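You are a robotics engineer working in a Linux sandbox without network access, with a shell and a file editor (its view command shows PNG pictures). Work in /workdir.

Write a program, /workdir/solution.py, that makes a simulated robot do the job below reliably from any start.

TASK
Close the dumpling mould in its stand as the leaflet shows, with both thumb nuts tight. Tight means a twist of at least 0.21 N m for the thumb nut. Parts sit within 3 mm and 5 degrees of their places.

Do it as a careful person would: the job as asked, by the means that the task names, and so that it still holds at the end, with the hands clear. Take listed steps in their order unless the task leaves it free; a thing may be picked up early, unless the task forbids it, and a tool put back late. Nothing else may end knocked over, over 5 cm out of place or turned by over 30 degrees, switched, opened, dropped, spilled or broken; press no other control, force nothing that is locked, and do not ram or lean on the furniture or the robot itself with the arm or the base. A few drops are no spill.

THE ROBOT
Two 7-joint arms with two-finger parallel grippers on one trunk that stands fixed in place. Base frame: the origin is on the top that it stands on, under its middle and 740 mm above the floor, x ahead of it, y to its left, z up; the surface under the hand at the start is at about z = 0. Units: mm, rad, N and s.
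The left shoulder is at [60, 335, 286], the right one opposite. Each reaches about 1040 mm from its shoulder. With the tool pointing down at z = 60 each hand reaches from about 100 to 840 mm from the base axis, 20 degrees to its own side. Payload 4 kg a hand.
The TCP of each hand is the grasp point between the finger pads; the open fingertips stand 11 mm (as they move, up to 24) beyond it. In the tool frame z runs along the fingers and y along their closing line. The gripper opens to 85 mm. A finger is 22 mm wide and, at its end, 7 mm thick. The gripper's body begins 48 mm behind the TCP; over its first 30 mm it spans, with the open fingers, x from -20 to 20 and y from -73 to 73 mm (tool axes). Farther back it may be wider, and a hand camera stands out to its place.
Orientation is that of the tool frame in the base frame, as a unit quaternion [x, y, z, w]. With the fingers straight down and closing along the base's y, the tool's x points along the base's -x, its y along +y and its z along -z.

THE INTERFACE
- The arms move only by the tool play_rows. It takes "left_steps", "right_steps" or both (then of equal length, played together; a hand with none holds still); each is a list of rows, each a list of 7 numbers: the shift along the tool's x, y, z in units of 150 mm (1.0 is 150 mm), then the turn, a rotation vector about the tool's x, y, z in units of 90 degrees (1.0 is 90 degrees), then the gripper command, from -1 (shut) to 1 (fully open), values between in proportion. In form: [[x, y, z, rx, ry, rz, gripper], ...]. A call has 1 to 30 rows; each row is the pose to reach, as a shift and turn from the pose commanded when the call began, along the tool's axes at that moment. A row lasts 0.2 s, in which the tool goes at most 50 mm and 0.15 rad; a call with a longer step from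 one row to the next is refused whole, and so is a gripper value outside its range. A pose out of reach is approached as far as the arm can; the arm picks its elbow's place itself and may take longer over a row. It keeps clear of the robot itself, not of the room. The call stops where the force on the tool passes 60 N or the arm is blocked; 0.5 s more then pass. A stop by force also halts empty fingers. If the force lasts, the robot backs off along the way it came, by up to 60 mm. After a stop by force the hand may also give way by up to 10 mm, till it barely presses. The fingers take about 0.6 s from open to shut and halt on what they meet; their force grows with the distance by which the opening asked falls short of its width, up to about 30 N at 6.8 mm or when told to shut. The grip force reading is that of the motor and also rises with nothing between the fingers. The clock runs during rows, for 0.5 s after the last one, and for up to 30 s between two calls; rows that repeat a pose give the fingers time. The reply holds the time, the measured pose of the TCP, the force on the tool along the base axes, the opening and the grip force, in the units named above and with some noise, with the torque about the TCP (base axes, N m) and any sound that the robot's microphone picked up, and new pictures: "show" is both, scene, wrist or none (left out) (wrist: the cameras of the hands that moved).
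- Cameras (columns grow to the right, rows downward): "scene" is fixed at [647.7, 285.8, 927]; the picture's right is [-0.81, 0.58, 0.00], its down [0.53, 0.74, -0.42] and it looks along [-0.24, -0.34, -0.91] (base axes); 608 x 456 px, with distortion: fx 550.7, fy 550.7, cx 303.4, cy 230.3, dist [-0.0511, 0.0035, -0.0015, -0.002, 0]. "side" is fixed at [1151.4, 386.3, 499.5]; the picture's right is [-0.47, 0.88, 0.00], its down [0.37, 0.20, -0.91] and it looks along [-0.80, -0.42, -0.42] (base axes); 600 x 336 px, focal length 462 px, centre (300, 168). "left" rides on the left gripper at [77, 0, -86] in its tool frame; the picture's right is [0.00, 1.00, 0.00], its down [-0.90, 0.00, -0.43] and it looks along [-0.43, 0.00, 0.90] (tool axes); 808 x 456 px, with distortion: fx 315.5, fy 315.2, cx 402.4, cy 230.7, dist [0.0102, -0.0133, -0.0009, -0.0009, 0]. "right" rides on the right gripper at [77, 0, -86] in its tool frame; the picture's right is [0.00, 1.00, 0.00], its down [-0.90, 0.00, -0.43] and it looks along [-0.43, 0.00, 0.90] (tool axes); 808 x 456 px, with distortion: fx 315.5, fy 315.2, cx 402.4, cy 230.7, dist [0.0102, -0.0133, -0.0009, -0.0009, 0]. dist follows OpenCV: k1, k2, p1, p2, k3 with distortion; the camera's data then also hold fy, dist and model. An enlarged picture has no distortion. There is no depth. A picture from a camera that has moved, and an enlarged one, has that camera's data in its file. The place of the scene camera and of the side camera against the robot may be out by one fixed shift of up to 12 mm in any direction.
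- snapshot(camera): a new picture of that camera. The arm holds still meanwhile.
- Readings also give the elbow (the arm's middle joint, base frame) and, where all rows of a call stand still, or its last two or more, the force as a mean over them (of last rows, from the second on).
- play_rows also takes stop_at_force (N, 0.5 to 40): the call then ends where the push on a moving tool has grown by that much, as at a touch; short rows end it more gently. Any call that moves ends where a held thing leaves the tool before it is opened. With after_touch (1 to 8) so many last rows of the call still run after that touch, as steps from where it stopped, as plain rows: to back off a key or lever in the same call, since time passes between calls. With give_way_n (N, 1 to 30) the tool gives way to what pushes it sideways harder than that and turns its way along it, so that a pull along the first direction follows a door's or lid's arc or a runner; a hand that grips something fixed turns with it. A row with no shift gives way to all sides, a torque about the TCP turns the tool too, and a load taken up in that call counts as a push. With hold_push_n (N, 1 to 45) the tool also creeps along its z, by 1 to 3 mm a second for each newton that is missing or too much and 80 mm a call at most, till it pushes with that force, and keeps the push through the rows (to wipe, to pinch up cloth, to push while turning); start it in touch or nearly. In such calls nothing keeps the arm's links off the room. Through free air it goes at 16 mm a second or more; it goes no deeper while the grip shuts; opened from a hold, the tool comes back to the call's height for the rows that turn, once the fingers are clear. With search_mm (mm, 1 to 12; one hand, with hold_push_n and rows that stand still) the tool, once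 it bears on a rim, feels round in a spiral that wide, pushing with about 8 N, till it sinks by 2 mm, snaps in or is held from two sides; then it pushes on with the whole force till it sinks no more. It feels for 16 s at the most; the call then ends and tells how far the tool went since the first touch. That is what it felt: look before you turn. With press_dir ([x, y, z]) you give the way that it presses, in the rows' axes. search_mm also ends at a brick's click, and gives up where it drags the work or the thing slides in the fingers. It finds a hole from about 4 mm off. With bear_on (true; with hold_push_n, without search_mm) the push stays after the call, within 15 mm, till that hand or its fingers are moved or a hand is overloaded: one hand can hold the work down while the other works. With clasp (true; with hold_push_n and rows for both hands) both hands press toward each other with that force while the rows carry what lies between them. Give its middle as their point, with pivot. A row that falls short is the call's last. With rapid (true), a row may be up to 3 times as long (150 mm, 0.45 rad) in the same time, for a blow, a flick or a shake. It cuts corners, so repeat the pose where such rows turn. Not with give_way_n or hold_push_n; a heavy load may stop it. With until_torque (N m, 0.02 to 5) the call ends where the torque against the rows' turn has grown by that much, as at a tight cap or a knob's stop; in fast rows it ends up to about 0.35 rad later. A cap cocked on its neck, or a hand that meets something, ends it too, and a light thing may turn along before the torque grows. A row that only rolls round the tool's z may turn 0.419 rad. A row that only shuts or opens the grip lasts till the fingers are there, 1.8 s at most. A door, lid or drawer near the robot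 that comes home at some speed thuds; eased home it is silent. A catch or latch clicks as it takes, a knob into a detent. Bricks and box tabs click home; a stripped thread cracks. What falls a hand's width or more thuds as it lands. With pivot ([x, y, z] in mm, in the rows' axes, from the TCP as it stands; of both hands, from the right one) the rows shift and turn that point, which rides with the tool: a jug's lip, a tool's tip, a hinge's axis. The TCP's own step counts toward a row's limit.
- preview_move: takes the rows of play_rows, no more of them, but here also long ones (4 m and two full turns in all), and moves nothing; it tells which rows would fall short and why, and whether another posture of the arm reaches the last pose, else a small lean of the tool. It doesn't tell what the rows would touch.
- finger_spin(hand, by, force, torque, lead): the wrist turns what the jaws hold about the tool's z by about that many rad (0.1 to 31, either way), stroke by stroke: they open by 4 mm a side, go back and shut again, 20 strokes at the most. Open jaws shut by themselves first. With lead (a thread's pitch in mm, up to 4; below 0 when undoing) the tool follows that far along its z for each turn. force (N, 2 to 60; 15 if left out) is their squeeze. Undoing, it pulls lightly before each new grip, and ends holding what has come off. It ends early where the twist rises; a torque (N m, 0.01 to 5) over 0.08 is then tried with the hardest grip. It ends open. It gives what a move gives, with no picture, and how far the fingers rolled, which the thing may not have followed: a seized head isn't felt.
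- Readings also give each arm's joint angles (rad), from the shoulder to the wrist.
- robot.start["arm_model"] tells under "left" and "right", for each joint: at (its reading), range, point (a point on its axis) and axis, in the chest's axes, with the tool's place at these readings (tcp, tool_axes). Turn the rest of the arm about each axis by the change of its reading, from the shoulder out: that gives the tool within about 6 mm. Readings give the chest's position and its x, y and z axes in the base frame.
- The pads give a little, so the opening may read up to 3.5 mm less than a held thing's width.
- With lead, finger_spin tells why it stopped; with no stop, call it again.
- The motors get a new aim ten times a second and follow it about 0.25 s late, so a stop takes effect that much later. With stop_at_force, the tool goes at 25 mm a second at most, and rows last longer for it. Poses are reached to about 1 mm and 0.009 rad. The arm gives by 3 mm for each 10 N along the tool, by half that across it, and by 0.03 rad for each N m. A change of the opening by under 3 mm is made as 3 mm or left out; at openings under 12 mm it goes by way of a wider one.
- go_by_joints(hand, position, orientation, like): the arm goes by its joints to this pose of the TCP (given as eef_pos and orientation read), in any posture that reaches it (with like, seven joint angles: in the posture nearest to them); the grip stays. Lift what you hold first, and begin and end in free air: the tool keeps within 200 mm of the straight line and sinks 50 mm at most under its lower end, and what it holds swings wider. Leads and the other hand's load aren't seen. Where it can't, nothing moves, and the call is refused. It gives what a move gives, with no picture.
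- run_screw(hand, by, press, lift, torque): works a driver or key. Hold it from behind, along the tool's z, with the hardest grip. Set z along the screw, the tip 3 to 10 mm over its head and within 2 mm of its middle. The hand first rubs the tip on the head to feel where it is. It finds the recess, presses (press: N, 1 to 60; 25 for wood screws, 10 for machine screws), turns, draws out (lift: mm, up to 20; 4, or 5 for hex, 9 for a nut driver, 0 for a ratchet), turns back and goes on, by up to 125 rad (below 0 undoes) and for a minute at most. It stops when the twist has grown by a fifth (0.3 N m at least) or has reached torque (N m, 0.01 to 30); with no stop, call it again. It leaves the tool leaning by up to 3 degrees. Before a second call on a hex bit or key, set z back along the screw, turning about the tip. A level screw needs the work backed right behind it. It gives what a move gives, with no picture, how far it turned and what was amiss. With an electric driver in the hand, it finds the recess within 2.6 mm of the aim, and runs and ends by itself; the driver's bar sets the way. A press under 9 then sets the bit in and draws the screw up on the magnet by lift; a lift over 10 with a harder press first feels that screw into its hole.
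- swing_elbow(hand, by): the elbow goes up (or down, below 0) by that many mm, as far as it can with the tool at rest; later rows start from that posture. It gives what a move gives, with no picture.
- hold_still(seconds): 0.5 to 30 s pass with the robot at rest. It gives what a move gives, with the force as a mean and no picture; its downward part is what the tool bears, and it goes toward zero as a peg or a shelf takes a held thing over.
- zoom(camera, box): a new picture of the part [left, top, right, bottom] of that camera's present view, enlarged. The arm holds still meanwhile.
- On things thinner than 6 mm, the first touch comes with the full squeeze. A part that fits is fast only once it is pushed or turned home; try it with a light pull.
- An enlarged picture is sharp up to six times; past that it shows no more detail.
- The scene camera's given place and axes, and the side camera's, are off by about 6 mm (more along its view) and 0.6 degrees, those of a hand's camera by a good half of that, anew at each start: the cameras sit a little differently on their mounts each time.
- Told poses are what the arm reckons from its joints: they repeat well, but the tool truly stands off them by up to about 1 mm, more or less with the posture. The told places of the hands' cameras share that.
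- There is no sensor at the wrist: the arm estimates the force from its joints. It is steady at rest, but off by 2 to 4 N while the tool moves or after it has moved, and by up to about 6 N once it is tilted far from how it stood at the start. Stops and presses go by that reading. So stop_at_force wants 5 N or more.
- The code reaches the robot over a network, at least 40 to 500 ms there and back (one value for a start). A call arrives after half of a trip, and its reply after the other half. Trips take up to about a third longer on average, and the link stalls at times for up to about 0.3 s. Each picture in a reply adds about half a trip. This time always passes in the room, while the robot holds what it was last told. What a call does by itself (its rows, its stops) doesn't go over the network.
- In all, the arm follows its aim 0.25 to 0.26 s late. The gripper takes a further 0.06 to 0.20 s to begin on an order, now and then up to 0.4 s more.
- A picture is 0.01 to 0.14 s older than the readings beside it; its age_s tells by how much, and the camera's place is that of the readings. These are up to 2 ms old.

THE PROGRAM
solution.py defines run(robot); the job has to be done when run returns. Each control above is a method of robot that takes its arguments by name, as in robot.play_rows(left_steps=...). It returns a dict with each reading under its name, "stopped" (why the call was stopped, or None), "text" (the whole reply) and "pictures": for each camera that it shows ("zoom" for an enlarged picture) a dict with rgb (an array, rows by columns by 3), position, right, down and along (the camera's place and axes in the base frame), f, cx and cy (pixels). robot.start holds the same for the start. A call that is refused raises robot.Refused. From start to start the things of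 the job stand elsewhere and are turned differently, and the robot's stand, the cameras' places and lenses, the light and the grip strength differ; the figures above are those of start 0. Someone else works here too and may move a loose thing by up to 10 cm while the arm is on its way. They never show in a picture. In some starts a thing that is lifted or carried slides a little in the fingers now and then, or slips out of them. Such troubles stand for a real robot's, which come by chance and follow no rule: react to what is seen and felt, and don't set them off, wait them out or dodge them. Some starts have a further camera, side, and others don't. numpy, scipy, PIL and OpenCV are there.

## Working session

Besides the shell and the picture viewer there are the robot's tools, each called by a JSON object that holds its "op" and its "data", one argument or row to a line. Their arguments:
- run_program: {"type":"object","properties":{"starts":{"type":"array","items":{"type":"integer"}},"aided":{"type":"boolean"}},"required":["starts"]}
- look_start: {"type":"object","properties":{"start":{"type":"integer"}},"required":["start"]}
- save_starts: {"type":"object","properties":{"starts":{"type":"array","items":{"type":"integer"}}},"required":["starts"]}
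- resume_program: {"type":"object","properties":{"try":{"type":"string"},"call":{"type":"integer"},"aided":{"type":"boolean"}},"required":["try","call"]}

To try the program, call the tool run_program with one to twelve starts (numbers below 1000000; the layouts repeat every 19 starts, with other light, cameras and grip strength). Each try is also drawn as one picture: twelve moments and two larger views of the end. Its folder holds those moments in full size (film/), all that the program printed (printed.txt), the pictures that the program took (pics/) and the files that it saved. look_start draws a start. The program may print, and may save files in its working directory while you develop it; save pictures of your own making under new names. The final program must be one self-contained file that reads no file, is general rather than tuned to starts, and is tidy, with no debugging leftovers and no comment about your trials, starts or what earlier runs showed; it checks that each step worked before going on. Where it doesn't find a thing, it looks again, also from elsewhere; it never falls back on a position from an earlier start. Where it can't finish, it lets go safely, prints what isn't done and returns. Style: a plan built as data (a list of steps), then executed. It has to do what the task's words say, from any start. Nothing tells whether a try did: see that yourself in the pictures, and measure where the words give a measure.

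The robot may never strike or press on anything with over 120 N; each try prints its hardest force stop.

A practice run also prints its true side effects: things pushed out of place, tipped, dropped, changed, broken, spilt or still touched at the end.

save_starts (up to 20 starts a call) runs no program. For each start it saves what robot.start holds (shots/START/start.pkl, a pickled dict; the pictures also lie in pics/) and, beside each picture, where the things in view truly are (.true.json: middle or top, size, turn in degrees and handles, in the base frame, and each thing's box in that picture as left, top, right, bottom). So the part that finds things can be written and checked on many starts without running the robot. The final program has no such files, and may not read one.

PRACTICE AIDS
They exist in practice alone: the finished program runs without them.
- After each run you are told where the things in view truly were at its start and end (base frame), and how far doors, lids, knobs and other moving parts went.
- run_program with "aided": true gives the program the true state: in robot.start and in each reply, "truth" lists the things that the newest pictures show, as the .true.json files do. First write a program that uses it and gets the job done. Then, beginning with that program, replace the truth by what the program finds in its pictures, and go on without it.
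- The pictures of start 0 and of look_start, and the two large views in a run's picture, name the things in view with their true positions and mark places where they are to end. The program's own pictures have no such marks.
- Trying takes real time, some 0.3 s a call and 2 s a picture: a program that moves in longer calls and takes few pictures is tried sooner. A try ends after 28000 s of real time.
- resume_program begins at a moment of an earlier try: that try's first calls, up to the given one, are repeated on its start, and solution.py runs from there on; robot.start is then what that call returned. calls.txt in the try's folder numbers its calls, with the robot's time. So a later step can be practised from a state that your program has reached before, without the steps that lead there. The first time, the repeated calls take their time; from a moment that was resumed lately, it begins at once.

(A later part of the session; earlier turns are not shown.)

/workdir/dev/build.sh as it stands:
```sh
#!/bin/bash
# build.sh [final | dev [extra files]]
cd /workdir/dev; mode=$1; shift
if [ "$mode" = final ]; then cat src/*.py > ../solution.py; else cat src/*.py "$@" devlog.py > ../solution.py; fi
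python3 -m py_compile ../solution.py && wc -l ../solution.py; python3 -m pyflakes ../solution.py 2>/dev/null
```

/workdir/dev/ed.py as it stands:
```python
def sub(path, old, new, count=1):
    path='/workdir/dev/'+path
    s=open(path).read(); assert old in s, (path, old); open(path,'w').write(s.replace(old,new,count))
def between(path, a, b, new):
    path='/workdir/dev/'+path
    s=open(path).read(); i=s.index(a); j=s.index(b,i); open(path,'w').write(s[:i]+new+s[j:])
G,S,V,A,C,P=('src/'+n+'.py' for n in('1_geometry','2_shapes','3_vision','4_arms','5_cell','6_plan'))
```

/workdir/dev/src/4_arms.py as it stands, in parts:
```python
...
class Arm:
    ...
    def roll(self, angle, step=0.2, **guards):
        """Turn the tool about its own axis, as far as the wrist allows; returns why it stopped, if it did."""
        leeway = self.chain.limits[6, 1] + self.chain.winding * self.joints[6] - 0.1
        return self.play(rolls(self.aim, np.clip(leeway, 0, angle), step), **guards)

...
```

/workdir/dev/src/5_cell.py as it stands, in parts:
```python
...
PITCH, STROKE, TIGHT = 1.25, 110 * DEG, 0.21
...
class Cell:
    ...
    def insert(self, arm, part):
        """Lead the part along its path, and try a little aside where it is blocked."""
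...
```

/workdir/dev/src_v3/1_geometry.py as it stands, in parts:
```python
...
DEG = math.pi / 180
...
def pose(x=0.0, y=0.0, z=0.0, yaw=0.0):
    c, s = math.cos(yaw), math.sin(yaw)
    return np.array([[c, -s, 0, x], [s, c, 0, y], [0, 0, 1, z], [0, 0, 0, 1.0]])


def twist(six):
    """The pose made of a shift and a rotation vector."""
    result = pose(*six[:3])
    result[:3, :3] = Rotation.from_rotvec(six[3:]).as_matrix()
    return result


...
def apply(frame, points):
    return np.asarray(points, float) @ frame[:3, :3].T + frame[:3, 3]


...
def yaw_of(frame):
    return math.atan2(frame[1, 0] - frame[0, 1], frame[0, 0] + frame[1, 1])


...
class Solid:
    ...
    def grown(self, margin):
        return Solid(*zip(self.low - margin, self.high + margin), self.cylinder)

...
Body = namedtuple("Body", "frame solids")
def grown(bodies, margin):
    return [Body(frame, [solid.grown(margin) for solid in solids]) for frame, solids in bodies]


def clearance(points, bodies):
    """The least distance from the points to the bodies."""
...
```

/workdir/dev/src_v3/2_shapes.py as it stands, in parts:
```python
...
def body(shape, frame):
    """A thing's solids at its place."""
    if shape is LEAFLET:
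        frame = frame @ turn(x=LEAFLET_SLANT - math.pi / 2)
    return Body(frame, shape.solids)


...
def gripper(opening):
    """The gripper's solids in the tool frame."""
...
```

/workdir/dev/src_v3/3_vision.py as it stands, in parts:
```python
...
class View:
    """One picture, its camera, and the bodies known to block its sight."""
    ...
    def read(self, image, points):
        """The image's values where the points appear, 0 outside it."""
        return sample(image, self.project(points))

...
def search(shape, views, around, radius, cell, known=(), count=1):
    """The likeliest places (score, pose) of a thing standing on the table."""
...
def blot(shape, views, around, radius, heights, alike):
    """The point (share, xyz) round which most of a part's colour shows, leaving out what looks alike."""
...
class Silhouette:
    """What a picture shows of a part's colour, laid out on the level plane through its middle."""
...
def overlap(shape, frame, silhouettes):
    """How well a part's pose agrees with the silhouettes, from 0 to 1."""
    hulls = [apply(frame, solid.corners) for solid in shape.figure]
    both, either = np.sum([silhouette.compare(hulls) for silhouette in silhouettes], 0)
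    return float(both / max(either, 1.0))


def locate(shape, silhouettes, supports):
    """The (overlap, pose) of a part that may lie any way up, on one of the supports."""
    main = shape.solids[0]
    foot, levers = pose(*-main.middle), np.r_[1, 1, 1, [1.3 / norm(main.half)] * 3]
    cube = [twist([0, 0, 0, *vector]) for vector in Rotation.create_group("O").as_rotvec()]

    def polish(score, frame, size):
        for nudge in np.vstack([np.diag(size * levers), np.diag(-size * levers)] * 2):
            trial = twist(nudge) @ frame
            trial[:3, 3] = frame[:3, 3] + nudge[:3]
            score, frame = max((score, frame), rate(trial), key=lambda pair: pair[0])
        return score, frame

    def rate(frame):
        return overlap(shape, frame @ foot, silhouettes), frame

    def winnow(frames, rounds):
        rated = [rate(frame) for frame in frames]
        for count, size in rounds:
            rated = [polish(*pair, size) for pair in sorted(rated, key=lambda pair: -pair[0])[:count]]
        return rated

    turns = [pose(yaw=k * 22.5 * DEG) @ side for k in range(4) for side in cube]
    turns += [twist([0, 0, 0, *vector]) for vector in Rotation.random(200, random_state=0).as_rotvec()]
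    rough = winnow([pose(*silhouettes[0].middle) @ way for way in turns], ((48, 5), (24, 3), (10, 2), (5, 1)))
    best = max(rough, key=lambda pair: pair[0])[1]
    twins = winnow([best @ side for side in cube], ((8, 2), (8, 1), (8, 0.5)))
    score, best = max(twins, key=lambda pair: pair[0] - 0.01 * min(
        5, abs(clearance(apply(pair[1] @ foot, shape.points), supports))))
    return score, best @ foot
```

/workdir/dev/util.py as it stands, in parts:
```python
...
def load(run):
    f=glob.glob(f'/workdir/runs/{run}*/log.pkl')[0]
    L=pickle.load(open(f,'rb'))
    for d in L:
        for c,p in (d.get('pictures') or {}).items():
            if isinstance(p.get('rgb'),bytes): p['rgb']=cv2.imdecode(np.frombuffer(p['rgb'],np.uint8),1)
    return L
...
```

```bash
cd /workdir/dev; sed -n 1,330p src/5_*.py
```

```text
# ---------------------------------------------------------------- the work cell

# seat: (x, z, yaw) in the stand's frame; path: the (x, z) stations that lead there.
Part = namedtuple("Part", "name shape seat path")
# tool: its pose in the part's frame; rest: how the part can be set down; seats: whether it can go in its seat.
Grasp = namedtuple("Grasp", "tool width margin cost rest seats")

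WORK_AREA, WORK_RADIUS = (520, 40), 520
VANTAGES = [None, (380, 140), (380, -140), (620, 0)]  # the scene camera, then places for a hand to look from
PITCH, STROKE, TIGHT = 1.25, 110 * DEG, 0.21
NUT_GRIP = 30
SAG = 0.8  # share of a twist that is left in the soft pads when the reading is taken
MOST_LEAN = 62 * DEG
DETOUR = 6  # what it costs, among the drawbacks of a grasp, to set the part down and take it again
ON_TABLE = np.array([6, 6, 0.3, 0.002, 0.002, 0.2])
UNCALIBRATED = ON_TABLE + (0, 0, 4, 0.006, 0.006, 0)
UNMOVED = np.array([0.7, 0.7, 0.3, 0.002, 0.002, 0.004])
NUDGES = [(0, 0), (0, 0), (0.7, 0), (0, 0.8), (0, -0.8), (-0.7, 0), (1.2, 0.6), (1.2, -0.6),
          (0, 1.5), (0, -1.5), (-1.2, 0.6), (-1.2, -0.6)]


def seat_of(part):
    x, z, yaw = part.seat
    return pose(x, 0, z, yaw)


def turns_of(shape, hold):
    """The turns about its own axis with which a held part may go into its seat."""
    if shape is NUT:
        return [pose(yaw=side + STROKE / 2 - heading(inv(hold))) for side in (0, math.pi)]
    return [np.eye(4), HALF_TURN] if shape is PLATE else [np.eye(4)]


def resting(shape, pinch, tool):
    """The most upright way (quarter turns, pose) in which a part held so can be set down, or None."""
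    for quarters in (0,) if shape is PLATE else (0, 1, -1, 2):
        rest = pinch.frame @ turn(y=quarters * 90 * DEG) @ inv(pinch.frame)
        rest[:3, 3] = 0
        points = apply(rest, shape.points)
        rest[:3, 3] = -points[:, 0].mean(), -points[:, 1].mean(), -points[:, 2].min()
        if tilt_of(rest @ tool @ DOWN) < MOST_LEAN and cloud(rest @ tool, pinch.width)[:, 2].min() > 1:
            return abs(quarters), rest
    return None


@lru_cache(maxsize=None)
def grasps(shape):
    """The ways to hold a part, the best first; leaning ones serve to reach far or to stand it up."""
    found = []
    for pinch, lean, side, short in itertools.product(shape.pinches, range(-168, 181, 12), (0, 4, -4, 7, -7), (0, 3)):
        tool = (pinch.frame @ DOWN @ turn(y=lean * DEG)
                @ pose(side, 0, pinch.reach - short - finger_tip(pinch.width)))
        way = resting(shape, pinch, tool)
        if way and (shape is not PLATE or room(tool, pinch.width, [Body(np.eye(4), [SLAB])]) > 1.5):
            seats = pinch.seats and lean == side == short == 0
            cost = pinch.cost + abs(lean) / 20 + abs(side) / 4 + short / 3 + DETOUR * (way[0] + (not seats))
            found += [Grasp(tool, pinch.width, margin, cost + (margin < 18), way[1], seats) for margin in (18, 9)]
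    return sorted(found, key=lambda grasp: grasp.cost)


class Cell:
    """The two arms, and what is known about the things on the table."""

    def __init__(self, robot, parts):
        self.robot, self.parts = robot, parts
        self.arms = [Arm(robot, hand) for hand in ("left", "right")]
        self.active = None
        self.leaflet = self.stand = None
        self.vantages = itertools.cycle(VANTAGES)
        self.found, self.loose, self.seated, self.tight = [], [], [], []
        self.setbacks = []  # (arm, way of holding) with which a part had to be put back

    # ------------------------------------------------------------ what is where

    def contents(self, stand, but=None):
        return [body(part.shape, stand @ seat_of(part)) for part in self.seated if part is not but]

    def fixtures(self, but=None):
        """The leaflet, the stand and what is in it."""
        bodies = [body(LEAFLET, self.leaflet)]
        return bodies if self.stand is None else [*bodies, body(STAND, self.stand), *self.contents(self.stand, but)]

    def obstacles(self, but=None):
        return self.fixtures() + [body(shape, frame) for shape, frame in self.loose if frame is not but]

    def alike(self, shape, but=None):
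        """What shows or mirrors a part's colour without being the part that is sought."""
        marks = [Solid((x - 13, x + 13), (y - 8, y + 8), (FLOOR - 1, FLOOR))
                 for colour, (x, y) in MARKS.items() if colour == shape.colour]
        frames = [self.stand @ seat_of(part) @ pose(z=z) for part in self.seated if part.shape is shape for z in (0, 7)]
        frames += [frame for frame in self.places(shape) if frame is not but]
        return (grown([Body(self.stand, marks + POSTS), *(body(shape, frame) for frame in frames)], 1.5)
                + grown([body(LEAFLET, self.leaflet)], 10))

    def places(self, shape):
        return [frame for kind, frame in self.loose if kind is shape]

    def missing(self, shape):
        """How many things of this shape are neither seated nor held."""
        held = [arm.load for arm in self.arms if arm.load]
        return (sum(part.shape is shape for part in self.parts)
                - sum(thing.shape is shape for thing in self.seated + held))

    def forget(self, place):
        self.loose = [(shape, frame) for shape, frame in self.loose if frame is not place]

    def spot(self, shape, view):
        """Rough places of upright parts, from a picture taken far off."""
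        places = search(shape, [view], WORK_AREA, WORK_RADIUS, 3 if shape is NUT else 5, self.fixtures(),
                        self.missing(shape))
        return [frame for score, frame in places if score > (0.15 if shape.is_half else 0.4)]

    def detect(self, shape, view, around):
        """Exact places of upright parts on the table, from a hand's picture."""
        known, count, found = self.fixtures(), self.missing(shape), []
        for score, guess in search(shape, [view], around, 220, 2.5, known, count + 1) if count else ():
            if score > 0.3:
                guesses = [guess, *(guess @ twin for twin in shape.twins)]
                result = best_of(fit(shape, view, guess, ON_TABLE, known, reach=5) for guess in guesses)
                if result.quality > 0.6 and result.count > 30:
                    found.append(result.frame)
        return found[:count]

    def refresh(self, view, around):
        """Bring the loose parts that this picture shows up to date; returns them."""
        seen = []
        for shape in (PINK, BLUE, PLATE, NUT):
            for frame in self.detect(shape, view, around):
                places = self.places(shape)
                stale = [old for old in places if not any(old is new for _, new in seen)]
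                old = min(stale, key=lambda old: apart(old, frame), default=None)
                if old is not None and (len(places) >= self.missing(shape) or apart(old, frame) < 28):
                    self.forget(old)
                self.loose.append((shape, frame))
                seen.append(self.loose[-1])
        return seen

    # ------------------------------------------------------------ getting about

    def reach(self, arm, goals, but=None):
        """Take the arm to the first of these poses to which there is a clear way; False if there is none."""
        if self.active not in (None, arm):
            self.park(self.active)
        arm.lift_elbow()
        bodies, opening = self.obstacles(but) + arm.neighbours, arm.gap if arm.load else arm.opening
        all_known = all(len(self.places(part.shape)) >= self.missing(part.shape) for part in self.parts)
        goals = (goal for goal in goals
                 if room(goal, opening, bodies, arm.load) > 2 and arm.wrist_at(goal, bodies) is not None)
        for goal in itertools.islice(goals, 6):
            for route in itertools.islice(clear_routes(arm, goal, bodies), 3):
                route = lowered(arm, route, bodies) if arm.load and all_known else route
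                if arm.can_follow(route):
                    self.active = arm
                    if arm.follow(route) > 1.0:
                        arm.glide(goal)
                    return True
        return False

    def travel(self, arm, goals):
        if not self.reach(arm, goals):
            arm.hitches += 1
            raise Trouble(f"the {arm.hand} arm has no clear way to its goal")

    def park(self, arm):
        """Swing an arm out to its own side."""
        if norm(arm.tool[:2, 3] - arm.berth[:2]) > 20:
            (x0, y0, _), (x1, y1, _) = np.array([arm.tool[:3, 3], arm.berth]) - arm.chain.shoulder
            yaw = heading(arm.aim) + math.atan2(y1, x1) - math.atan2(y0, x0)
            if not self.reach(arm, [pose(*arm.berth, yaw + k * 45 * DEG) @ DOWN for k in (0, 1, -1, 2, -2)]):
                arm.unwind()
        if self.active is arm:
            self.active = None

    def viewpoints(self, arm, place, yaws, aside=0.0):
        """Tool poses from which the camera looks down on a place, or from aside of it."""
        out = place[:3, 3] - arm.chain.shoulder
        axis = np.array([out[1], -out[0], 0]) / norm(out[:2])
        for lean, yaw in itertools.product(np.array([0, 12, 24, 36]) * DEG, yaws):
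            yield (pose(*place[:2, 3]) @ turn(*(lean * axis)) @ pose(z=CRUISE / math.cos(lean), yaw=yaw)
                   @ DOWN @ pose(x=aside))

    def nearest_arm(self, *places):
        """The arm that reaches all the places best; the one at work if that will do."""
        def awkwardness(arm):
            spans = [norm(place[:2, 3] - arm.chain.shoulder[:2]) for place in places]
            return (sum(max(0, span - 680) + 5 * max(0, 275 - span) + 0.01 * span for span in spans)
                    + 10 * (arm is not self.active))
        return min(self.arms, key=awkwardness)

    def overview(self, vantage):
        """A picture of the table, from the scene camera or from a hand held high over a place."""
        if vantage is None:
            for arm in sorted(self.arms, key=lambda arm: arm is not self.active):
                self.park(arm)
            return View(self.robot.snapshot(camera="scene")["pictures"]["scene"])
        arm = self.nearest_arm(pose(*vantage))
        self.travel(arm, [pose(*vantage, 350, yaw) @ DOWN for yaw in nearest_first(arm, CLOCK)])
        return arm.look()

    # ------------------------------------------------------------ the leaflet and the stand

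    def find_leaflet(self):
        """Find the leaflet before the arms go anywhere, since it stands in their way."""
        for height in (0, 420):
            for arm in self.arms if height else ():
                arm.glide(raised(arm.aim, height))
            views = [View(self.robot.snapshot(camera="scene")["pictures"]["scene"])]
            views += [arm.look() for arm in self.arms]
            score, frame = search(LEAFLET, views, (480, 0), WORK_RADIUS, 12)[0]
            if score > 0.2:
                frame = search(LEAFLET, views, frame[:2, 3], 40, 4)[0][1]
                score, closer = search(LEAFLET, views[1:], frame[:2, 3], 8, 4)[0]
                return closer if score > 0.35 else frame
        raise Trouble("the leaflet can't be found")

    def look_over(self, _):
        """Find the leaflet, the stand and the rough places of the parts; each time from elsewhere."""
        if self.leaflet is None:
            self.leaflet = self.find_leaflet()
        self.stand, self.loose = None, []
        view = self.overview(next(self.vantages))
        score, stand = search(STAND, [view], WORK_AREA, WORK_RADIUS, 5, self.fixtures())[0]
        if score < 0.55:
            raise Trouble("the stand can't be found")
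        self.stand = stand
        self.loose = [(shape, frame) for shape in (PINK, BLUE, PLATE, NUT) for frame in self.spot(shape, view)]
        self.calibrate(self.nearest_arm(stand, *self.places(PINK)))
        self.found.append(STAND)

    def sight_stand(self, view, known=()):
        """Bring the stand's pose up to date from a hand's picture."""
        def attempt(guess, doubt, reach):
            return fit(STAND, view, guess, doubt, known + grown(self.contents(guess), 2), reach)

        known = [body(LEAFLET, self.leaflet), *grown(known, 2)]
        doubt = UNCALIBRATED if view.mount is None else ON_TABLE
        result = attempt(self.stand, UNMOVED, 2)
        if view.mount is None or result.quality < 0.7:
            guess = search(STAND, [view], self.stand[:2, 3], 160, 2.5, known)[0][1]
            guesses = [self.stand, guess, guess @ HALF_TURN]
            results = [result, *(attempt(guess, doubt, 6) for guess in guesses)]
            results = [result for result in results if result.count > 30 and marks_agree(view, result.frame) > -0.5]
            if not results or best_of(results).quality < 0.55:
                raise Trouble("the stand is not where it was")
            result = max(results, key=lambda result: result.quality + 0.1 * math.cos(
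                yaw_of(result.frame) - yaw_of(self.stand)))
        self.stand = pose(*result.frame[:2, 3], 0, yaw_of(result.frame))
        return result

    def calibrate(self, arm):
        """Learn how the arm's camera sits, from three views of the stand."""
        arm.opening, sightings = 85, []
        yaw, way = heading(arm.aim), arm.freer_way()
        for _ in range(3):
            self.travel(arm, self.viewpoints(arm, self.stand, [yaw, yaw + 0.5, yaw - 0.5]))
            view = arm.look()
            sightings.append((view, self.sight_stand(view)))
            yaw = heading(arm.aim) + way * 80 * DEG
        mount, stand, misfit = calibrate(sightings)
        if misfit > 0.6 or not self.seated and sum(marks_agree(view, stand) for view, _ in sightings) < 1:
            raise Trouble("the views of the stand don't agree")
        arm.mount, self.stand = mount, stand

    # ------------------------------------------------------------ finding a loose part

    def guesses(self, shape):
        """Places to look for a part: where it was last known, then wherever an overview shows its colour."""
        if self.active and len(self.places(shape)) < self.missing(shape):
            yield pose(*self.active.tool[:2, 3])
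        yield from sorted(self.places(shape), key=lambda frame: apart(frame, self.stand))
        for vantage in VANTAGES:
            view = self.overview(vantage)
            yield from self.spot(shape, view)
            share, point = blot(shape, [view], WORK_AREA, 400, [15], self.alike(shape))
            if share > 0.15:
                yield pose(*point[:2])

    def inspect(self, arm, shape, guess):
        """Look down on a place; the exact pose of a part that stands upright on the table there, or None."""
        others, side = [frame for frame in self.places(shape) if apart(frame, guess) > 25], None
        for _ in range(4):
            yaws = yaw_of(guess) + CLOCK[::6] if shape.is_half else heading(arm.aim) + CLOCK
            if not self.reach(arm, self.viewpoints(arm, guess, nearest_first(arm, yaws) if side is None else [side])):
                break
            view = arm.look()
            seen = [frame for kind, frame in self.refresh(view, guess[:2, 3])
                    if kind is shape and all(apart(frame, other) > 20 for other in others)]
            if not seen:
                break
            frame = min(seen, key=lambda frame: apart(frame, guess))
            near, guess = apart(frame, guess) < 45, frame
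            if shape.is_half:
                if apply(inv(frame), view.eye)[0] > 0:
                    frame[:] = frame @ HALF_TURN
                square = near and abs(wrap(yaw_of(frame) - heading(arm.aim))) < 35 * DEG
                side = yaw_of(frame) + math.pi if square else None
            if near and (not shape.is_half or shows_mouth(view, shape, frame)):
                return frame
        self.forget(guess)
        return None

    def study(self, arm, shape, middle):
        """Go round a point; the pose of a part that lies there in whatever way, or None."""
        alike, known = self.alike(shape), self.obstacles()
        arm.opening, views = 70, []
        for yaw in heading(arm.aim) + arm.freer_way() * CLOCK[::3]:
            if self.reach(arm, itertools.chain(*(self.viewpoints(arm, pose(*middle), yaw + CLOCK[[0, 1, -1]], aside)
                                                 for aside in (70, 20)))):
                views.append(arm.look())
        if len(views) < 2:
            return None
        middle = blot(shape, views, middle, 60, np.arange(2, 110, 4.0), alike)[1]
        score, frame = locate(shape, [Silhouette(view, shape, middle, known, alike) for view in views], [TABLE, *known])
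        if score < 0.7:
            return None
        if tilt_of(frame) < 3 * DEG:
            frame = pose(*frame[:3, 3], yaw_of(frame))
        self.loose.append((shape, frame))
        return frame

    def find(self, shape):
        """The exact pose of a loose part of this shape."""
        for guess in self.guesses(shape):
            arm = self.nearest_arm(guess, self.stand)
            if arm.mount is None:
                self.calibrate(arm)
            arm.opening = max(arm.opening, 50)
            frame = self.inspect(arm, shape, guess)
            if frame is None:
                share, middle = blot(shape, [arm.look()], guess[:2, 3], 200, [20], self.alike(shape))
```

```bash
cd /workdir/dev; sed -n 331,700p src/5_*.py
```

```text
                if share > 0.15:
                    frame = self.inspect(arm, shape, pose(*middle[:2], 0, heading(arm.aim)))
                    frame = self.study(arm, shape, middle) if frame is None else frame
            if frame is not None:
                return frame
        raise Trouble(f"the {shape.name} can't be found")

    # ------------------------------------------------------------ taking up and setting down

    def pick_choice(self, arm, frame, grasp):
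        """The (cost, wrist angle) of taking a part this way; None if it can't be done."""
        tool, bodies = frame @ grasp.tool, self.obstacles(frame) + arm.neighbours
        if tilt_of(tool @ DOWN) > MOST_LEAN or room(tool, grasp.width, [TABLE, *bodies]) < 1:
            return None
        way = [pose(z=up) @ tool @ pose(z=-back) for back, up in ((0, 0), (19, 0), (38, 0), (38, 25), (38, 50))]
        gap = min(room(station, grasp.width + grasp.margin, bodies) for station in way)
        wrist = arm.wrist_at(tool, bodies) if gap > 2.5 else None
        if wrist is None:
            return None
        setbacks = sum(other is arm and way is grasp.tool for other, way in self.setbacks)
        return (grasp.cost + strain(arm.joints[6], wrist) + max(0, 12 - gap) / 5
                + 1.5 * (arm is not self.active) + 3 * setbacks), wrist

    def seat_choice(self, arm, part, hold, width, before):
        """The best (cost, turn) for seating a part held like this, from a wrist angle; None if none."""
        choices, others, sweep = [], self.fixtures(but=part) + arm.neighbours, STROKE / 2 * (part.shape is NUT)
        for spin in turns_of(part.shape, hold):
            tool = self.stand @ seat_of(part) @ spin @ inv(hold)
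            gap = min(room(station, width + 9, others) for station in [tool, *rolls(tool, 2 * sweep)])
            wrist = arm.wrist_at(tool @ pose(yaw=sweep), others) if gap > 0.5 else None
            if wrist is not None:
                choices.append((2 * strain(before, wrist, sweep) + max(0, 9 - gap) / 5, spin))
        return min(choices, key=lambda choice: choice[0], default=None)

    def grasp_choices(self, part, frame):
        """Ways (arm, grasp, direct) to take a part, the best first; unless direct, it is to be set down again."""
        queue = []
        for grasp in grasps(part.shape):
            while queue and queue[0][0] <= grasp.cost:
                yield queue.pop(0)[1:]
            for arm in self.arms:
                if pick := self.pick_choice(arm, frame, grasp):
                    seat = grasp.seats and self.seat_choice(arm, part, inv(grasp.tool), grasp.width, pick[1])
                    queue.append((pick[0] + (seat[0] if seat else DETOUR * grasp.seats), arm, grasp, bool(seat)))
                    queue.sort(key=lambda choice: choice[0])
        yield from (choice[1:] for choice in queue)

    def approach(self, part, frame):
        """Bring open fingers close to a part; returns the choice for which that worked."""
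        tried = []
        for arm, grasp, direct in self.grasp_choices(part, frame):
            if any(arm is other and norm(grasp.tool[:3, :3] - tool[:3, :3]) < 0.1 for other, tool in tried):
                continue
            if arm.mount is None:
                self.calibrate(arm)
            arm.opening = grasp.width + grasp.margin
            if self.reach(arm, [frame @ grasp.tool @ pose(z=-38)], but=frame):
                return arm, grasp, direct
            tried.append((arm, grasp.tool))
            if len(tried) > 12:
                arm.hitches += 1
                break
        raise Trouble(f"there is no way to take hold of the {part.name}")

    def check_unmoved(self, arm, shape, frame):
        """Make sure from close by that a part is still there; returns its pose."""
        view, known = arm.look(), self.obstacles(frame)
        if abs(frame[2, 2]) > math.cos(1 * DEG):
            result = fit(shape, view, frame, ON_TABLE, known)
            if result.quality > 0.5 and apart(result.frame, frame) < 4:
                return result.frame
        middle = apply(frame, shape.solids[0].middle)
        if overlap(shape, frame, [Silhouette(view, shape, middle, known, self.alike(shape, frame))]) < 0.65:
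            raise Trouble(f"the {shape.name} has moved")
        return frame

    def pick(self, arm, shape, frame, grasp):
        """Take a part up, making sure on the way that it is still there."""
        frame[:] = self.check_unmoved(arm, shape, frame)
        arm.glide(frame @ grasp.tool @ pose(z=-38))
        if not arm.feel(frame @ grasp.tool, step=5):
            raise Trouble(f"the fingers met something beside the {shape.name}")
        self.check_unmoved(arm, shape, frame)
        arm.grip(0)
        if abs(arm.gap - grasp.width) > 3.5:
            raise Trouble(f"the fingers missed the {shape.name}")
        self.forget(frame)
        arm.load = Load(shape, inv(arm.tool) @ frame, grasp)
        arm.follow(blend(arm.aim, pose(z=8) @ arm.aim @ pose(z=-19), 12))

    def sight_load(self, arm, view):
        """Bring up to date how the part lies in the fingers."""
        shape, hold = arm.load[:2]
        axes = np.abs(hold[:3, :3].T)
        doubt = np.r_[axes @ (4, 2, 4), axes @ (0.01, 0.1, 0.03)]
        slips = itertools.product((0, -12, 12), (0, 5, 10, -5), (0, -6, 6))
        results = []
        for pitch, z, x in sorted(slips, key=lambda slip: norm(np.divide(slip, (2, 1, 1)))):
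            guess = arm.tool @ pose(x, 0, z + 12) @ turn(y=pitch * DEG) @ pose(z=-12) @ hold
            results.append(fit(shape, view, guess, doubt, self.fixtures()))
            if results[-1].quality > 0.75:
                break
        result = best_of(results)
        if result.quality < 0.58:
            raise Trouble(f"it is unclear how the {shape.name} lies in the fingers")
        arm.load = arm.load._replace(hold=inv(arm.tool) @ result.frame)
        return body(shape, result.frame)

    def let_go(self, arm):
        arm.load = None
        arm.grip(min(85, arm.gap + 10))
        arm.follow(blend(arm.aim, arm.aim @ pose(z=-40), 20))

    def free_places(self, arm):
        """Poses on the open table for the held part, where both arms can work on it."""
        shape, hold, grasp = arm.load
        now, bodies = arm.aim @ hold, self.obstacles()
        yaw = heading(arm.aim) - heading(grasp.rest @ inv(hold))
        places = [pose(x, y, 0, yaw + k * 45 * DEG) @ grasp.rest
                  for x in range(240, 570, 30) for y in range(-240, 250, 30) for k in range(8)]

        def cost(place):
            spans = [norm(place[:2, 3] - other.chain.shoulder[:2]) for other in self.arms]
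            return (apart(place, now) + 60 * abs(wrap(heading(place @ inv(hold)) - heading(arm.aim)))
                    + 150 * abs(place[0, 2]) + sum(3 * max(0, span - 640) + 3 * max(0, 320 - span) for span in spans))

        places.sort(key=cost)
        for margin, place in itertools.product((45, 20), places):
            if (clearance(apply(place, shape.points), bodies) > margin
                    and room(place @ inv(hold), grasp.width + 10, bodies) > 10):
                yield place

    def put_down(self, arm):
        """Set the held part down on a free place of the table."""
        self.travel(arm, (pose(z=30) @ place @ inv(arm.load.hold) for place in self.free_places(arm)))
        place = pose(z=-30) @ arm.aim @ arm.load.hold
        arm.feel(pose(z=-33) @ arm.aim, step=4)
        self.loose.append((arm.load.shape, place))
        self.let_go(arm)

    # ------------------------------------------------------------ assembling

    def in_seat(self, part, frame):
        """Whether a part with this pose is in its seat; a nut may stand anywhere on its stud."""
        offset = inv(self.stand @ seat_of(part)) @ frame
        askew = abs(math.sin(yaw_of(offset))) if part.shape is PLATE else abs(yaw_of(offset)) * part.shape.is_half
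        return (norm(offset[:2, 3]) < 2.5 and -4 < offset[2, 3] < (11 if part.shape is NUT else 4)
                and max(askew, tilt_of(offset)) < 4 * DEG)

    def fetch(self, part):
        """Get the part into a hand that can seat it; returns the arm, or None if it is in its seat already."""
        for _ in range(6):
            frame = self.find(part.shape)
            if self.in_seat(part, frame):
                self.forget(frame)
                return None
            arm, grasp, direct = self.approach(part, frame)
            self.pick(arm, part.shape, frame, grasp)
            if direct:
                return arm
            self.put_down(arm)
        raise Trouble(f"the {part.name} can't be brought upright within reach")

    def stations(self, arm, part, spin, nudge=(0, 0)):
        """The tool's poses along a part's way into its seat."""
        return [self.stand @ pose(x + nudge[0], nudge[1], z, part.seat[2]) @ spin @ inv(arm.load.hold)
                for x, z in part.path]

    def sight_both(self, arm):
        view = arm.look()
        self.sight_stand(view, [self.sight_load(arm, view)])

    def bring(self, arm, part):
        """Hover with the part over its seat; returns the turn with which it will go in."""
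        for _ in range(3):
            choice = self.seat_choice(arm, part, arm.load.hold, arm.load.grasp.width, arm.joints[6])
            if choice is None:
                raise Trouble(f"the {part.name} can't be seated as it is held")
            hover = pose(z=12) @ self.stations(arm, part, choice[1])[0]
            if apart(hover, arm.aim) > 12 or abs(wrap(heading(hover) - heading(arm.aim))) > 0.3:
                self.travel(arm, [hover])
            else:
                arm.glide(hover)
            self.sight_both(arm)
            if apart(self.stations(arm, part, choice[1])[0], hover) < 4:
                return choice[1]
        raise Trouble(f"the {part.name} won't stay over its seat")

    def insert(self, arm, part):
        """Lead the part along its path, and try a little aside where it is blocked."""
        spin, reached, last = self.bring(arm, part), 0, len(part.path) - 1
        for tries, nudge in enumerate(NUDGES):
            if not arm.feel(self.stations(arm, part, spin, nudge)[reached], step=4):
                if tries and part.shape is NUT:
                    return  # the thread has caught it
                raise Trouble(f"something is in the way of the {part.name}")
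            self.sight_both(arm)
            stations = self.stations(arm, part, spin, nudge)
            arm.glide(stations[reached])
            while arm.feel(stations[reached + 1]) and reached + 1 < last:
                reached += 1
            if reached + 1 == last:
                self.sight_load(arm, arm.look())
                if (arm.tool @ arm.load.hold)[2, 3] < part.path[-1][1] + 3.0:
                    return
        raise Trouble(f"the {part.name} won't go into its seat")

    def confirm(self, arm, part):
        """Look down on a part that counts as seated; returns how far above its seat it stands."""
        view = arm.look()
        self.sight_stand(view)
        seat, others = self.stand @ seat_of(part), self.fixtures(but=part)
        result = best_of(fit(part.shape, view, seat @ pose(z=z), (1.2, 1.2, 3, 0.015, 0.015, 0.03), others, reach=3)
                         for z in ((0, 4, 8) if part.shape is NUT else (0,)))
        if result.quality < 0.5 or not self.in_seat(part, result.frame):
            self.seated.remove(part)
            raise Trouble(f"the {part.name} does not sit right")
        return result.frame[2, 3] - seat[2, 3]

    def place(self, part):
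        """Put a part into its seat; a nut is set on its stud and given a first turn."""
        arm = self.fetch(part)
        if arm:
            self.insert(arm, part)
            if part.shape is NUT:
                arm.roll(STROKE)
            self.let_go(arm)
        self.seated.append(part)
        if arm:
            arm.glide(raised(arm.aim))
            self.confirm(arm, part)

    # ------------------------------------------------------------ tightening

    def reach_nut(self, part):
        """Put open fingers round a nut on its stud; returns the arm, its pose at the seat, and the height."""
        hold = inv(pose(z=NUT_GRIP) @ DOWN)
        choices = [(choice[0] + (arm is not self.active), arm, choice[1]) for arm in self.arms
                   for choice in [self.seat_choice(arm, part, hold, NUT_WIDTH, arm.joints[6])] if choice]
        if not choices:
            raise Trouble(f"the {part.name} is out of reach")
        _, arm, spin = min(choices, key=lambda choice: choice[0])
        if arm.mount is None:
            self.calibrate(arm)
        arm.opening = NUT_WIDTH + 9
        self.travel(arm, [raised(self.stand @ seat_of(part) @ spin @ inv(hold))])
        arm.lift_elbow()
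        height = self.confirm(arm, part)
        seat = self.stand @ seat_of(part) @ spin @ inv(hold)
        arm.glide(pose(z=height + 18) @ seat, 15)
        if not arm.feel(pose(z=height) @ seat, step=5):
            raise Trouble(f"the fingers met something beside the {part.name}")
        return arm, seat, height

    def tighten(self, part):
        """Run a nut down stroke by stroke, then wring it with the pads slipping."""
        arm, seat, height = self.reach_nut(part)
        idle, loaded, halts, twist = [], [], 0, 0.0
        for _ in range(60):
            arm.regrip(pose(z=max(0.0, height)) @ seat, NUT_WIDTH)
            idle.append(arm.torque)
            if loaded or halts > 2 or (halts and height < 0.6) or height < -1.2:
                for _ in range(8):
                    arm.roll(8 * DEG)
                    loaded.append(arm.torque)
                twist = (np.mean(loaded) - np.mean(idle)) / SAG
                if twist < 0.5 * TIGHT:
                    loaded, halts, height = [], 0, max(height, -0.6)
                elif len(loaded) >= (16 if twist > 1.5 * TIGHT else 24 if twist > 1.1 * TIGHT else 40):
                    break
            else:
                halts = halts + 1 if arm.roll(STROKE, until_torque=0.28) else 0
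                height -= PITCH * wrap(heading(seat) - heading(arm.tool)) / (2 * math.pi)
        self.let_go(arm)
        arm.glide(raised(arm.aim))
        if self.confirm(arm, part) > 1.5 or not loaded:
            raise Trouble(f"the {part.name} has not come down on the plate")
        print(f"The {part.name} is {'tight' if twist >= TIGHT else 'down, but not shown tight,'} at {twist:.2f} N m.")
        self.tight.append(part)

    # ------------------------------------------------------------ after trouble, and at the end

    def lift(self, arm):
        """Raise a hand to the cruising height, without what is caught fast."""
        if arm.load and not arm.feel(pose(z=12) @ arm.aim, step=4):
            self.let_go(arm)
        if not arm.load:
            arm.grip(max(arm.opening, min(85, arm.gap + 10)))
        arm.play(blend(arm.aim, raised(arm.aim), 20))

    def recover(self, _):
        """Lift the hands and empty them safely; if a part had to be put back, check what it may have upset."""
        for arm in self.arms:
            if arm.tool[2, 3] < CRUISE - 5:
                self.lift(arm)
            if arm.hitches > bool(arm.load):
                arm.unwind()
            if arm.load:
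                self.setbacks.append((arm, arm.load.grasp.tool))
                self.put_down(arm)
                if arm.hitches:
                    arm.unwind()
                if self.seated and self.seated[-1].shape is not NUT:
                    yaws = nearest_first(arm, yaw_of(self.stand) + CLOCK[::6])
                    self.travel(arm, self.viewpoints(arm, self.stand, yaws))
                    self.confirm(arm, self.seated[-1])

    def withdraw(self, _):
        """Take the hands clear; what is still held is let go where it rests."""
        for arm in sorted(self.arms, key=lambda arm: arm is not self.active):
            if arm.load:
                arm.feel(pose(z=-arm.tool[2, 3]) @ arm.aim, step=4)
                self.let_go(arm)
            if self.leaflet is not None:
                self.park(arm)
```

```bash
cd /workdir/dev; cat ed.py util.py par.py faults.py notight.py; grep -A1 "locate ->" ../runs/02[1-4]*/trace.txt | grep truth | cut -c1-260 | head -50
```

```text
def sub(path, old, new, count=1):
    path='/workdir/dev/'+path
    s=open(path).read(); assert old in s, (path, old); open(path,'w').write(s.replace(old,new,count))
def between(path, a, b, new):
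    path='/workdir/dev/'+path
    s=open(path).read(); i=s.index(a); j=s.index(b,i); open(path,'w').write(s[:i]+new+s[j:])
G,S,V,A,C,P=('src/'+n+'.py' for n in('1_geometry','2_shapes','3_vision','4_arms','5_cell','6_plan'))
import pickle, cv2, numpy as np, glob
def load(run):
    f=glob.glob(f'/workdir/runs/{run}*/log.pkl')[0]
    L=pickle.load(open(f,'rb'))
    for d in L:
        for c,p in (d.get('pictures') or {}).items():
            if isinstance(p.get('rgb'),bytes): p['rgb']=cv2.imdecode(np.frombuffer(p['rgb'],np.uint8),1)
    return L
def pics(L): return {d['tag']:(list(d['pictures'].values())[0],d['state']) for d in L if d.get('tag') and d.get('pictures')}
def mont(ims,out,cols=2,scale=1,labels=None):
    ims=[np.ascontiguousarray(i[:,:,::-1]) for i in ims]
    if labels:
        for i,l in zip(ims,labels): cv2.putText(i,str(l),(5,22),0,0.7,(0,0,255),2)
    h=max(i.shape[0] for i in ims); w=max(i.shape[1] for i in ims)
    ims=[cv2.copyMakeBorder(i,0,h-i.shape[0],0,w-i.shape[1],0) for i in ims]
    while len(ims)%cols: ims.append(np.zeros_like(ims[0]))
    m=np.vstack([np.hstack(ims[k:k+cols]) for k in range(0,len(ims),cols)])
    if scale!=1: m=cv2.resize(m,None,fx=scale,fy=scale,interpolation=cv2.INTER_AREA if scale<1 else cv2.INTER_CUBIC)
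    cv2.imwrite('/workdir/pics/'+out+'.png',m)
HIGH,CHANCE,SEED=0.6,0.8,1

# ---- fault injection
import random as _rnd
_DROPS={}; _follow=Arm.follow; _lowered=lowered; _R=[None]
def lowered(arm,route,bodies):
    return route if _R[0].random()<HIGH else _lowered(arm,route,bodies)
def _f(arm,poses):
    if _R[0] is None: _R[0]=_rnd.Random(float(arm.robot.start['left_eef_pos'][0])+SEED)
    r=_R[0]
    if arm.load and len(poses)>5:
        name=arm.load.shape.name; n=_DROPS.get(name,0)
        if n<(2 if name=='thumb nut' else 1) and r.random()<CHANCE:
            _DROPS[name]=n+1; k=r.randrange(len(poses)//3,len(poses)); w=arm.load.width; arm.load=None
            P=(poses+poses[-1:]*3)[:k+3]
            arm.play(P,[0]*(k-1)+[w+25]*4); arm.grip(0) if arm.tool[2,3]>120 else None
            raise Trouble(f'INJECTED drop of the {name} at {_show(arm.tool@DOWN)}')
    return _follow(arm,poses)
Arm.follow=_f

PLAN[:]=PLAN[:6]
ATTEMPTS=5
../runs/021_start0/trace.txt-      truth [([352.0, 92.0, 13.0], -10.0, 90)] mine [352.5  92.3  11.5] up [ 0.97 -0.24  0.01]
../runs/021_start0/trace.txt-      truth [([352.0, 92.0, 13.0], -10.0, 90)] mine [352.74  92.46  11.5 ] up [ 0.97 -0.25  0.  ]
../runs/021_start0/trace.txt-      truth [([580.0, -92.0, 29.0], 124.0, 11)] mine [ 593.1 -109.1    7.5] up [ 0.2  -0.24  0.95]
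../runs/021_start0/trace.txt-      truth [([580.0, -92.0, 29.0], 124.0, 11)] mine [582.5 -93.   14. ] up [ 0.16 -0.16  0.97]
../runs/021_start0/trace.txt-      truth [([423.0, -18.0, 9.0], -165.0, 180), ([318.0, -29.0, 9.0], 61.0, 0)] mine [424.2 -17.5   5.5] up [ 0.36 -0.33 -0.87]
../runs/021_start0/trace.txt-      truth [([513.0, -124.0, 9.0], -14.0, 180), ([318.0, -29.0, 9.0], 61.0, 0)] mine [ 513.91 -123.97    6.  ] up [-0.15 -0.46 -0.87]
../runs/021_start1/trace.txt-      truth [([346.0, 158.0, 26.0], -12.0, 90)] mine [346.8 158.1  24.5] up [-0.21 -0.98  0.01]
../runs/021_start2/trace.txt-      truth [([327.0, 145.0, 34.0], -171.0, 21)] mine [326.6 144.7  33. ] up [-0.    0.35  0.94]
../runs/021_start2/trace.txt-      truth [([304.0, 211.0, 13.0], 153.0, 90)] mine [303.8 211.2  11. ] up [0.4  0.92 0.02]
../runs/021_start2/trace.txt-      truth [([361.0, 208.0, 26.0], 112.0, 90)] mine [360.37 207.7   24.  ] up [-0.93 -0.38 -0.02]
../runs/021_start2/trace.txt-      truth [([357.0, 71.0, 23.0], -97.0, 180), ([533.0, 36.0, 9.0], -175.0, 0)] mine [356.38  71.14  19.  ] up [-0.52 -0.28 -0.81]
../runs/024_start17/trace.txt-      truth [([430.0, -96.0, 26.0], 160.0, 0)] mine [429.5 -96.   25. ] up [-0.04  0.    1.  ]
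../runs/024_start17/trace.txt-      truth [([507.0, -1.0, 9.0], 72.0, 0), ([167.0, -29.0, 9.0], -118.0, 0)] mine [167.12 -29.67  12.  ] up [-0.55 -0.06 -0.83]
../runs/024_start17/trace.txt-      truth [([507.0, -1.0, 9.0], 72.0, 0), ([240.0, 0.0, 9.0], 143.0, 0)] mine [239.97  -0.45  11.5 ] up [ 0.2  -0.41 -0.89]
../runs/024_start7/trace.txt-      truth [([500.0, -63.0, 9.0], -89.0, 0), ([517.0, -138.0, 9.0], 173.0, 0)] mine [499.42 -62.33  11.  ] up [-0.36 -0.09 -0.93]
../runs/024_start7/trace.txt-      truth [([213.0, -269.0, 15.0], -163.0, 90), ([512.0, -129.0, 9.0], 164.0, 0)] mine [ 511.9 -129.1   10. ] up [-0.45 -0.16 -0.88]
../runs/024_start7/trace.txt-      truth [([213.0, -269.0, 15.0], -163.0, 90), ([344.0, 15.0, 88.0], 4.0, 0)] mine [ 213. -271.   14.] up [ 0.18 -0.98  0.01]
```

```bash
cd /workdir/dev; cp -r src src_v4; cat > e3.py <<'EOF'
from ed import *
between(V,'def locate(','\n\n# ---' if False else '    return score, best @ foot\n','''def locate(shape, silhouettes, supports):
    """The (overlap, pose) of a part that may lie any way up, flat on the table or on one of the supports."""
    main = shape.solids[0]
    foot, nudges = pose(*-main.middle), np.diag(np.r_[1, 1, 1, [1.3 / norm(main.half)] * 3])
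    cube = [twist([0, 0, 0, *vector]) for vector in Rotation.create_group("O").as_rotvec()]

    def rate(frame):
        return overlap(shape, frame @ foot, silhouettes), frame

    def polish(score, frame, nudges):
        for nudge in np.vstack([nudges, -nudges] * 2):
            trial = twist(nudge) @ frame
            trial[:3, 3] = frame[:3, 3] + nudge[:3]
            score, frame = max((score, frame), rate(trial), key=lambda pair: pair[0])
        return score, frame

    def winnow(frames, rounds, nudges):
        rated = [rate(frame) for frame in frames]
        for count, size in rounds:
            rated = [polish(*pair, size * nudges) for pair in sorted(rated, key=lambda pair: -pair[0])[:count]]
        return rated

    def laid_flat(frame):
        upright = max((frame @ side for side in cube), key=lambda turned: turned[2, 2])
        flat = pose(*frame[:2, 3], 0, yaw_of(upright)) @ inv(upright) @ frame
        return pose(z=-apply(flat @ foot, shape.points)[:, 2].min()) @ flat

    turns = [pose(yaw=k * 22.5 * DEG) @ side for k in range(4) for side in cube]
    turns += [twist([0, 0, 0, *vector]) for vector in Rotation.random(200, random_state=0).as_rotvec()]
    rough = winnow([pose(*silhouettes[0].middle) @ way for way in turns], ((48, 5), (24, 3), (10, 2), (5, 1)), nudges)
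    twins = [max(rough, key=lambda pair: pair[0])[1] @ side for side in cube]
    rounds = (12, 2), (8, 1), (8, 0.5)
    choices = [(score + 0.04, frame) for score, frame in winnow(map(laid_flat, twins), rounds, nudges[[0, 1, 5]])]
    choices += [(score - 0.01 * min(5, abs(clearance(apply(frame @ foot, shape.points), supports))), frame)
                for score, frame in winnow(twins, rounds, nudges)]
    score, best = max(choices, key=lambda pair: pair[0])
''')
between(C,'''            if loaded or halts > 2''','''            else:
                halts''','''            if loaded or halts > 2 or (halts and height < 0.6) or height < -1.2:
                for _ in range(8):
                    arm.roll(9 * DEG, step=3 * DEG)
                    loaded.append(arm.torque)
                torque = np.mean(loaded) - np.mean(idle)
                if torque < 0.5 * TIGHT:
                    loaded, halts, height = [], 0, max(height, -0.6)
                elif len(loaded) >= (24 if torque > TIGHT else 64):
                    break
''')
sub(C,'idle, loaded, halts, twist = [], [], 0, 0.0','idle, loaded, halts, torque = [], [], 0, 0.0')
sub(C,"""{'tight' if twist >= TIGHT else 'down, but not shown tight,'} at {twist:.2f}""","""{'tight' if torque >= TIGHT else 'down, but not shown tight,'} at {torque:.2f}""")
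sub(C,"SAG = 0.8  # share of a twist that is left in the soft pads when the reading is taken\n","")
EOF
python3 e3.py; ./build.sh final
cat > t_loc.py <<'EOF'
import sys,re,glob; sys.path.insert(0,'/workdir'); import solution as S, numpy as np, pickle, time
from util import *
np.set_printoptions(suppress=True,precision=2,linewidth=200)
for run in sys.argv[1:]:
    f=glob.glob(f'/workdir/runs/{run}')[0]; L=load(run); lines=open(f+'/trace.txt').read().split('\n')
    mounts={}; 
    st=pickle.load(open(f+'/start.pkl','rb'))
    stand=leaf=None
    for l in lines:
        m=re.search(r'find_leaflet\(\) -> \[(.*?)\]',l)
        if m: v=list(map(float,m[1].split())); leaf=S.pose(*v[:3],v[3]*S.DEG)
        m=re.search(r'calibrate\((\w+)\) -> None \[(.*?)\] \[(.*?)\] \[(.*?)\]',l)
        if m:
            mounts[m[1]]=np.r_[list(map(float,m[2].split())),np.array(list(map(float,m[3].split())))*S.DEG]; v=list(map(float,m[4].split())); stand=S.pose(*v[:3],v[3]*S.DEG)
        m=re.search(r'\[(\d+) t\d+\] study\((\w+), ([\w ]+), \[(.*?)\]\) -> (.*)',l)
        if m:
            n=int(m[1]); hand=m[2]; shape={s.name:s for s in (S.PINK,S.BLUE,S.PLATE,S.NUT)}[m[3]]; mid=np.array(list(map(float,m[4].split()))[:3])
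            ds=[d for d in L if d['n']<=n and d.get('pictures')][-4:]
            views=[]
            for d in ds:
                s=d['state']; T=S.pose(*s[hand+'_eef_pos']); T[:3,:3]=S.Rotation.from_quat(s[hand+'_orientation']).as_matrix()
                if hand in d['pictures']: views.append(S.View(d['pictures'][hand],mounts[hand],[S.Body(T,S.gripper(s[hand+'_finger_gap']))]))
            known=[S.body(S.LEAFLET,leaf),S.body(S.STAND,stand)]
            alike=S.grown([S.Body(stand,S.POSTS)],1.5)
            mid=S.blot(shape,views,mid,60,np.arange(2,110,4.),alike)[1]
            t=time.process_time()
            sc,fr=S.locate(shape,[S.Silhouette(v,shape,mid,known,alike) for v in views],[S.TABLE,*known])
            tr=[(x['centre'],x['yaw'],x['tilt']) for x in ds[-1]['truth'] if x['name'][:4]==shape.name[:4]]
            tr=min(tr,key=lambda x:np.linalg.norm(np.array(x[0])-mid)) if tr else None
            print(run,n,shape.name,f'{sc:.2f}',S.apply(fr,shape.solids[0].middle),fr[:3,2],'truth',tr,f'{time.process_time()-t:.1f}s')
EOF
python3 t_loc.py 021_start0 021_start1 021_start2 024_start17 024_start7
```

```text
1668 ../solution.py
021_start0 104 blue half 0.13 [597.5   4.3 -11. ] [ 0.9   0.39 -0.2 ] truth ([352.0, 92.0, 13.0], -10.0, 90) 2.2s
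021_start0 118 blue half 0.96 [352.74  91.96  13.  ] [ 0.97 -0.25  0.  ] truth ([352.0, 92.0, 13.0], -10.0, 90) 2.3s
021_start0 178 funnel plate 0.79 [579.6 -89.1  17. ] [ 0.12 -0.16  0.98] truth ([580.0, -92.0, 29.0], 124.0, 11) 1.2s
021_start0 192 funnel plate 0.58 [579.5 -89.   17. ] [ 0.11 -0.18  0.98] truth ([580.0, -92.0, 29.0], 124.0, 11) 1.1s
021_start0 239 thumb nut 0.93 [424.2 -17.5   6. ] [-0.  0. -1.] truth ([423.0, -18.0, 9.0], -165.0, 180) 1.2s
021_start0 281 thumb nut 0.94 [ 513.91 -124.47    6.  ] [-0. -0. -1.] truth ([513.0, -124.0, 9.0], -14.0, 180) 1.2s
021_start0 295 thumb nut 0.76 [ 514.02 -124.05    6.  ] [ 0.  0. -1.] truth ([464.0, -114.0, 9.0], -102.0, 180) 1.2s
021_start0 296 thumb nut 0.98 [317.14 -28.71  11.  ] [-0.  0.  1.] truth ([318.0, -29.0, 9.0], 61.0, 0) 1.2s
021_start1 81 blue half 0.04 [250.8  29.6  26. ] [-0.  0.  1.] truth ([430.0, -96.0, 26.0], 160.0, 0) 2.3sTraceback (most recent call last):
  File "/workdir/dev/t_loc.py", line 5, in <module>
    f=glob.glob(f'/workdir/runs/{run}')[0]; L=load(run); lines=open(f+'/trace.txt').read().split('\n')
                                              ~~~~^^^^^
  File "/workdir/dev/util.py", line 3, in load
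    f=glob.glob(f'/workdir/runs/{run}*/log.pkl')[0]
      ~~~~~~~~~~~~~~~~~~~~~~~~~~~~~~~~~~~~~~~~~~^^^
IndexError: list index out of range
```

```bash
cd /workdir/dev; python3 t_loc.py 024_start17 024_start7 2>&1 | tail -12; grep -n "load.width\|Load(" *.py | head
```

```text
024_start17 71 blue half 0.93 [429.5 -96.   26. ] [-0.  0.  1.] truth ([430.0, -96.0, 26.0], 160.0, 0) 2.6s
024_start17 190 thumb nut 0.93 [166.62 -29.67  11.  ] [ 0. -0.  1.] truth ([167.0, -29.0, 9.0], -118.0, 0) 1.2s
024_start17 290 thumb nut 0.93 [239.97  -0.45  11.  ] [-0.  0.  1.] truth ([240.0, 0.0, 9.0], 143.0, 0) 1.1s
024_start7 164 thumb nut 0.94 [498.92 -62.33  11.  ] [ 0. -0.  1.] truth ([500.0, -63.0, 9.0], -89.0, 0) 1.1s
024_start7 192 thumb nut 0.66 [398.7  -74.6   14.32] [0.77 0.63 0.  ] truth ([517.0, -138.0, 9.0], 173.0, 0) 1.2s
024_start7 267 thumb nut 0.92 [ 511.4 -129.1   11. ] [-0.  0.  1.] truth ([512.0, -129.0, 9.0], 164.0, 0) 1.2s
024_start7 310 thumb nut 0.83 [343.8  15.6  89. ] [-0.14 -0.86  0.48] truth ([344.0, 15.0, 88.0], 4.0, 0) 1.1s
024_start7 385 thumb nut 0.91 [ 213.   -271.     14.32] [ 0.2  -0.98  0.  ] truth ([213.0, -269.0, 15.0], -163.0, 90) 1.2s
024_start7 1151 thumb nut 0.04 [ 257.7 -720.1   11. ] [-0.  0.  1.] truth ([397.0, -269.0, 9.0], 61.0, 0) 1.2s
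e1.py:120:sub(A,'self.gap < self.load.width - 6','self.gap < self.load.grasp.width - 6')
e1.py:121:sub(C,'Load(shape, inv(arm.tool) @ frame, grasp.width, grasp.rest)','Load(shape, inv(arm.tool) @ frame, grasp)')
e1.py:128:sub(C,'self.seat_choice(arm, part, arm.load.hold, arm.load.width)','self.seat_choice(arm, part, arm.load.hold, arm.load.grasp.width, arm.joints[6])')
faults.py:13:            _DROPS[name]=n+1; k=r.randrange(len(poses)//3,len(poses)); w=arm.load.width; arm.load=None
```

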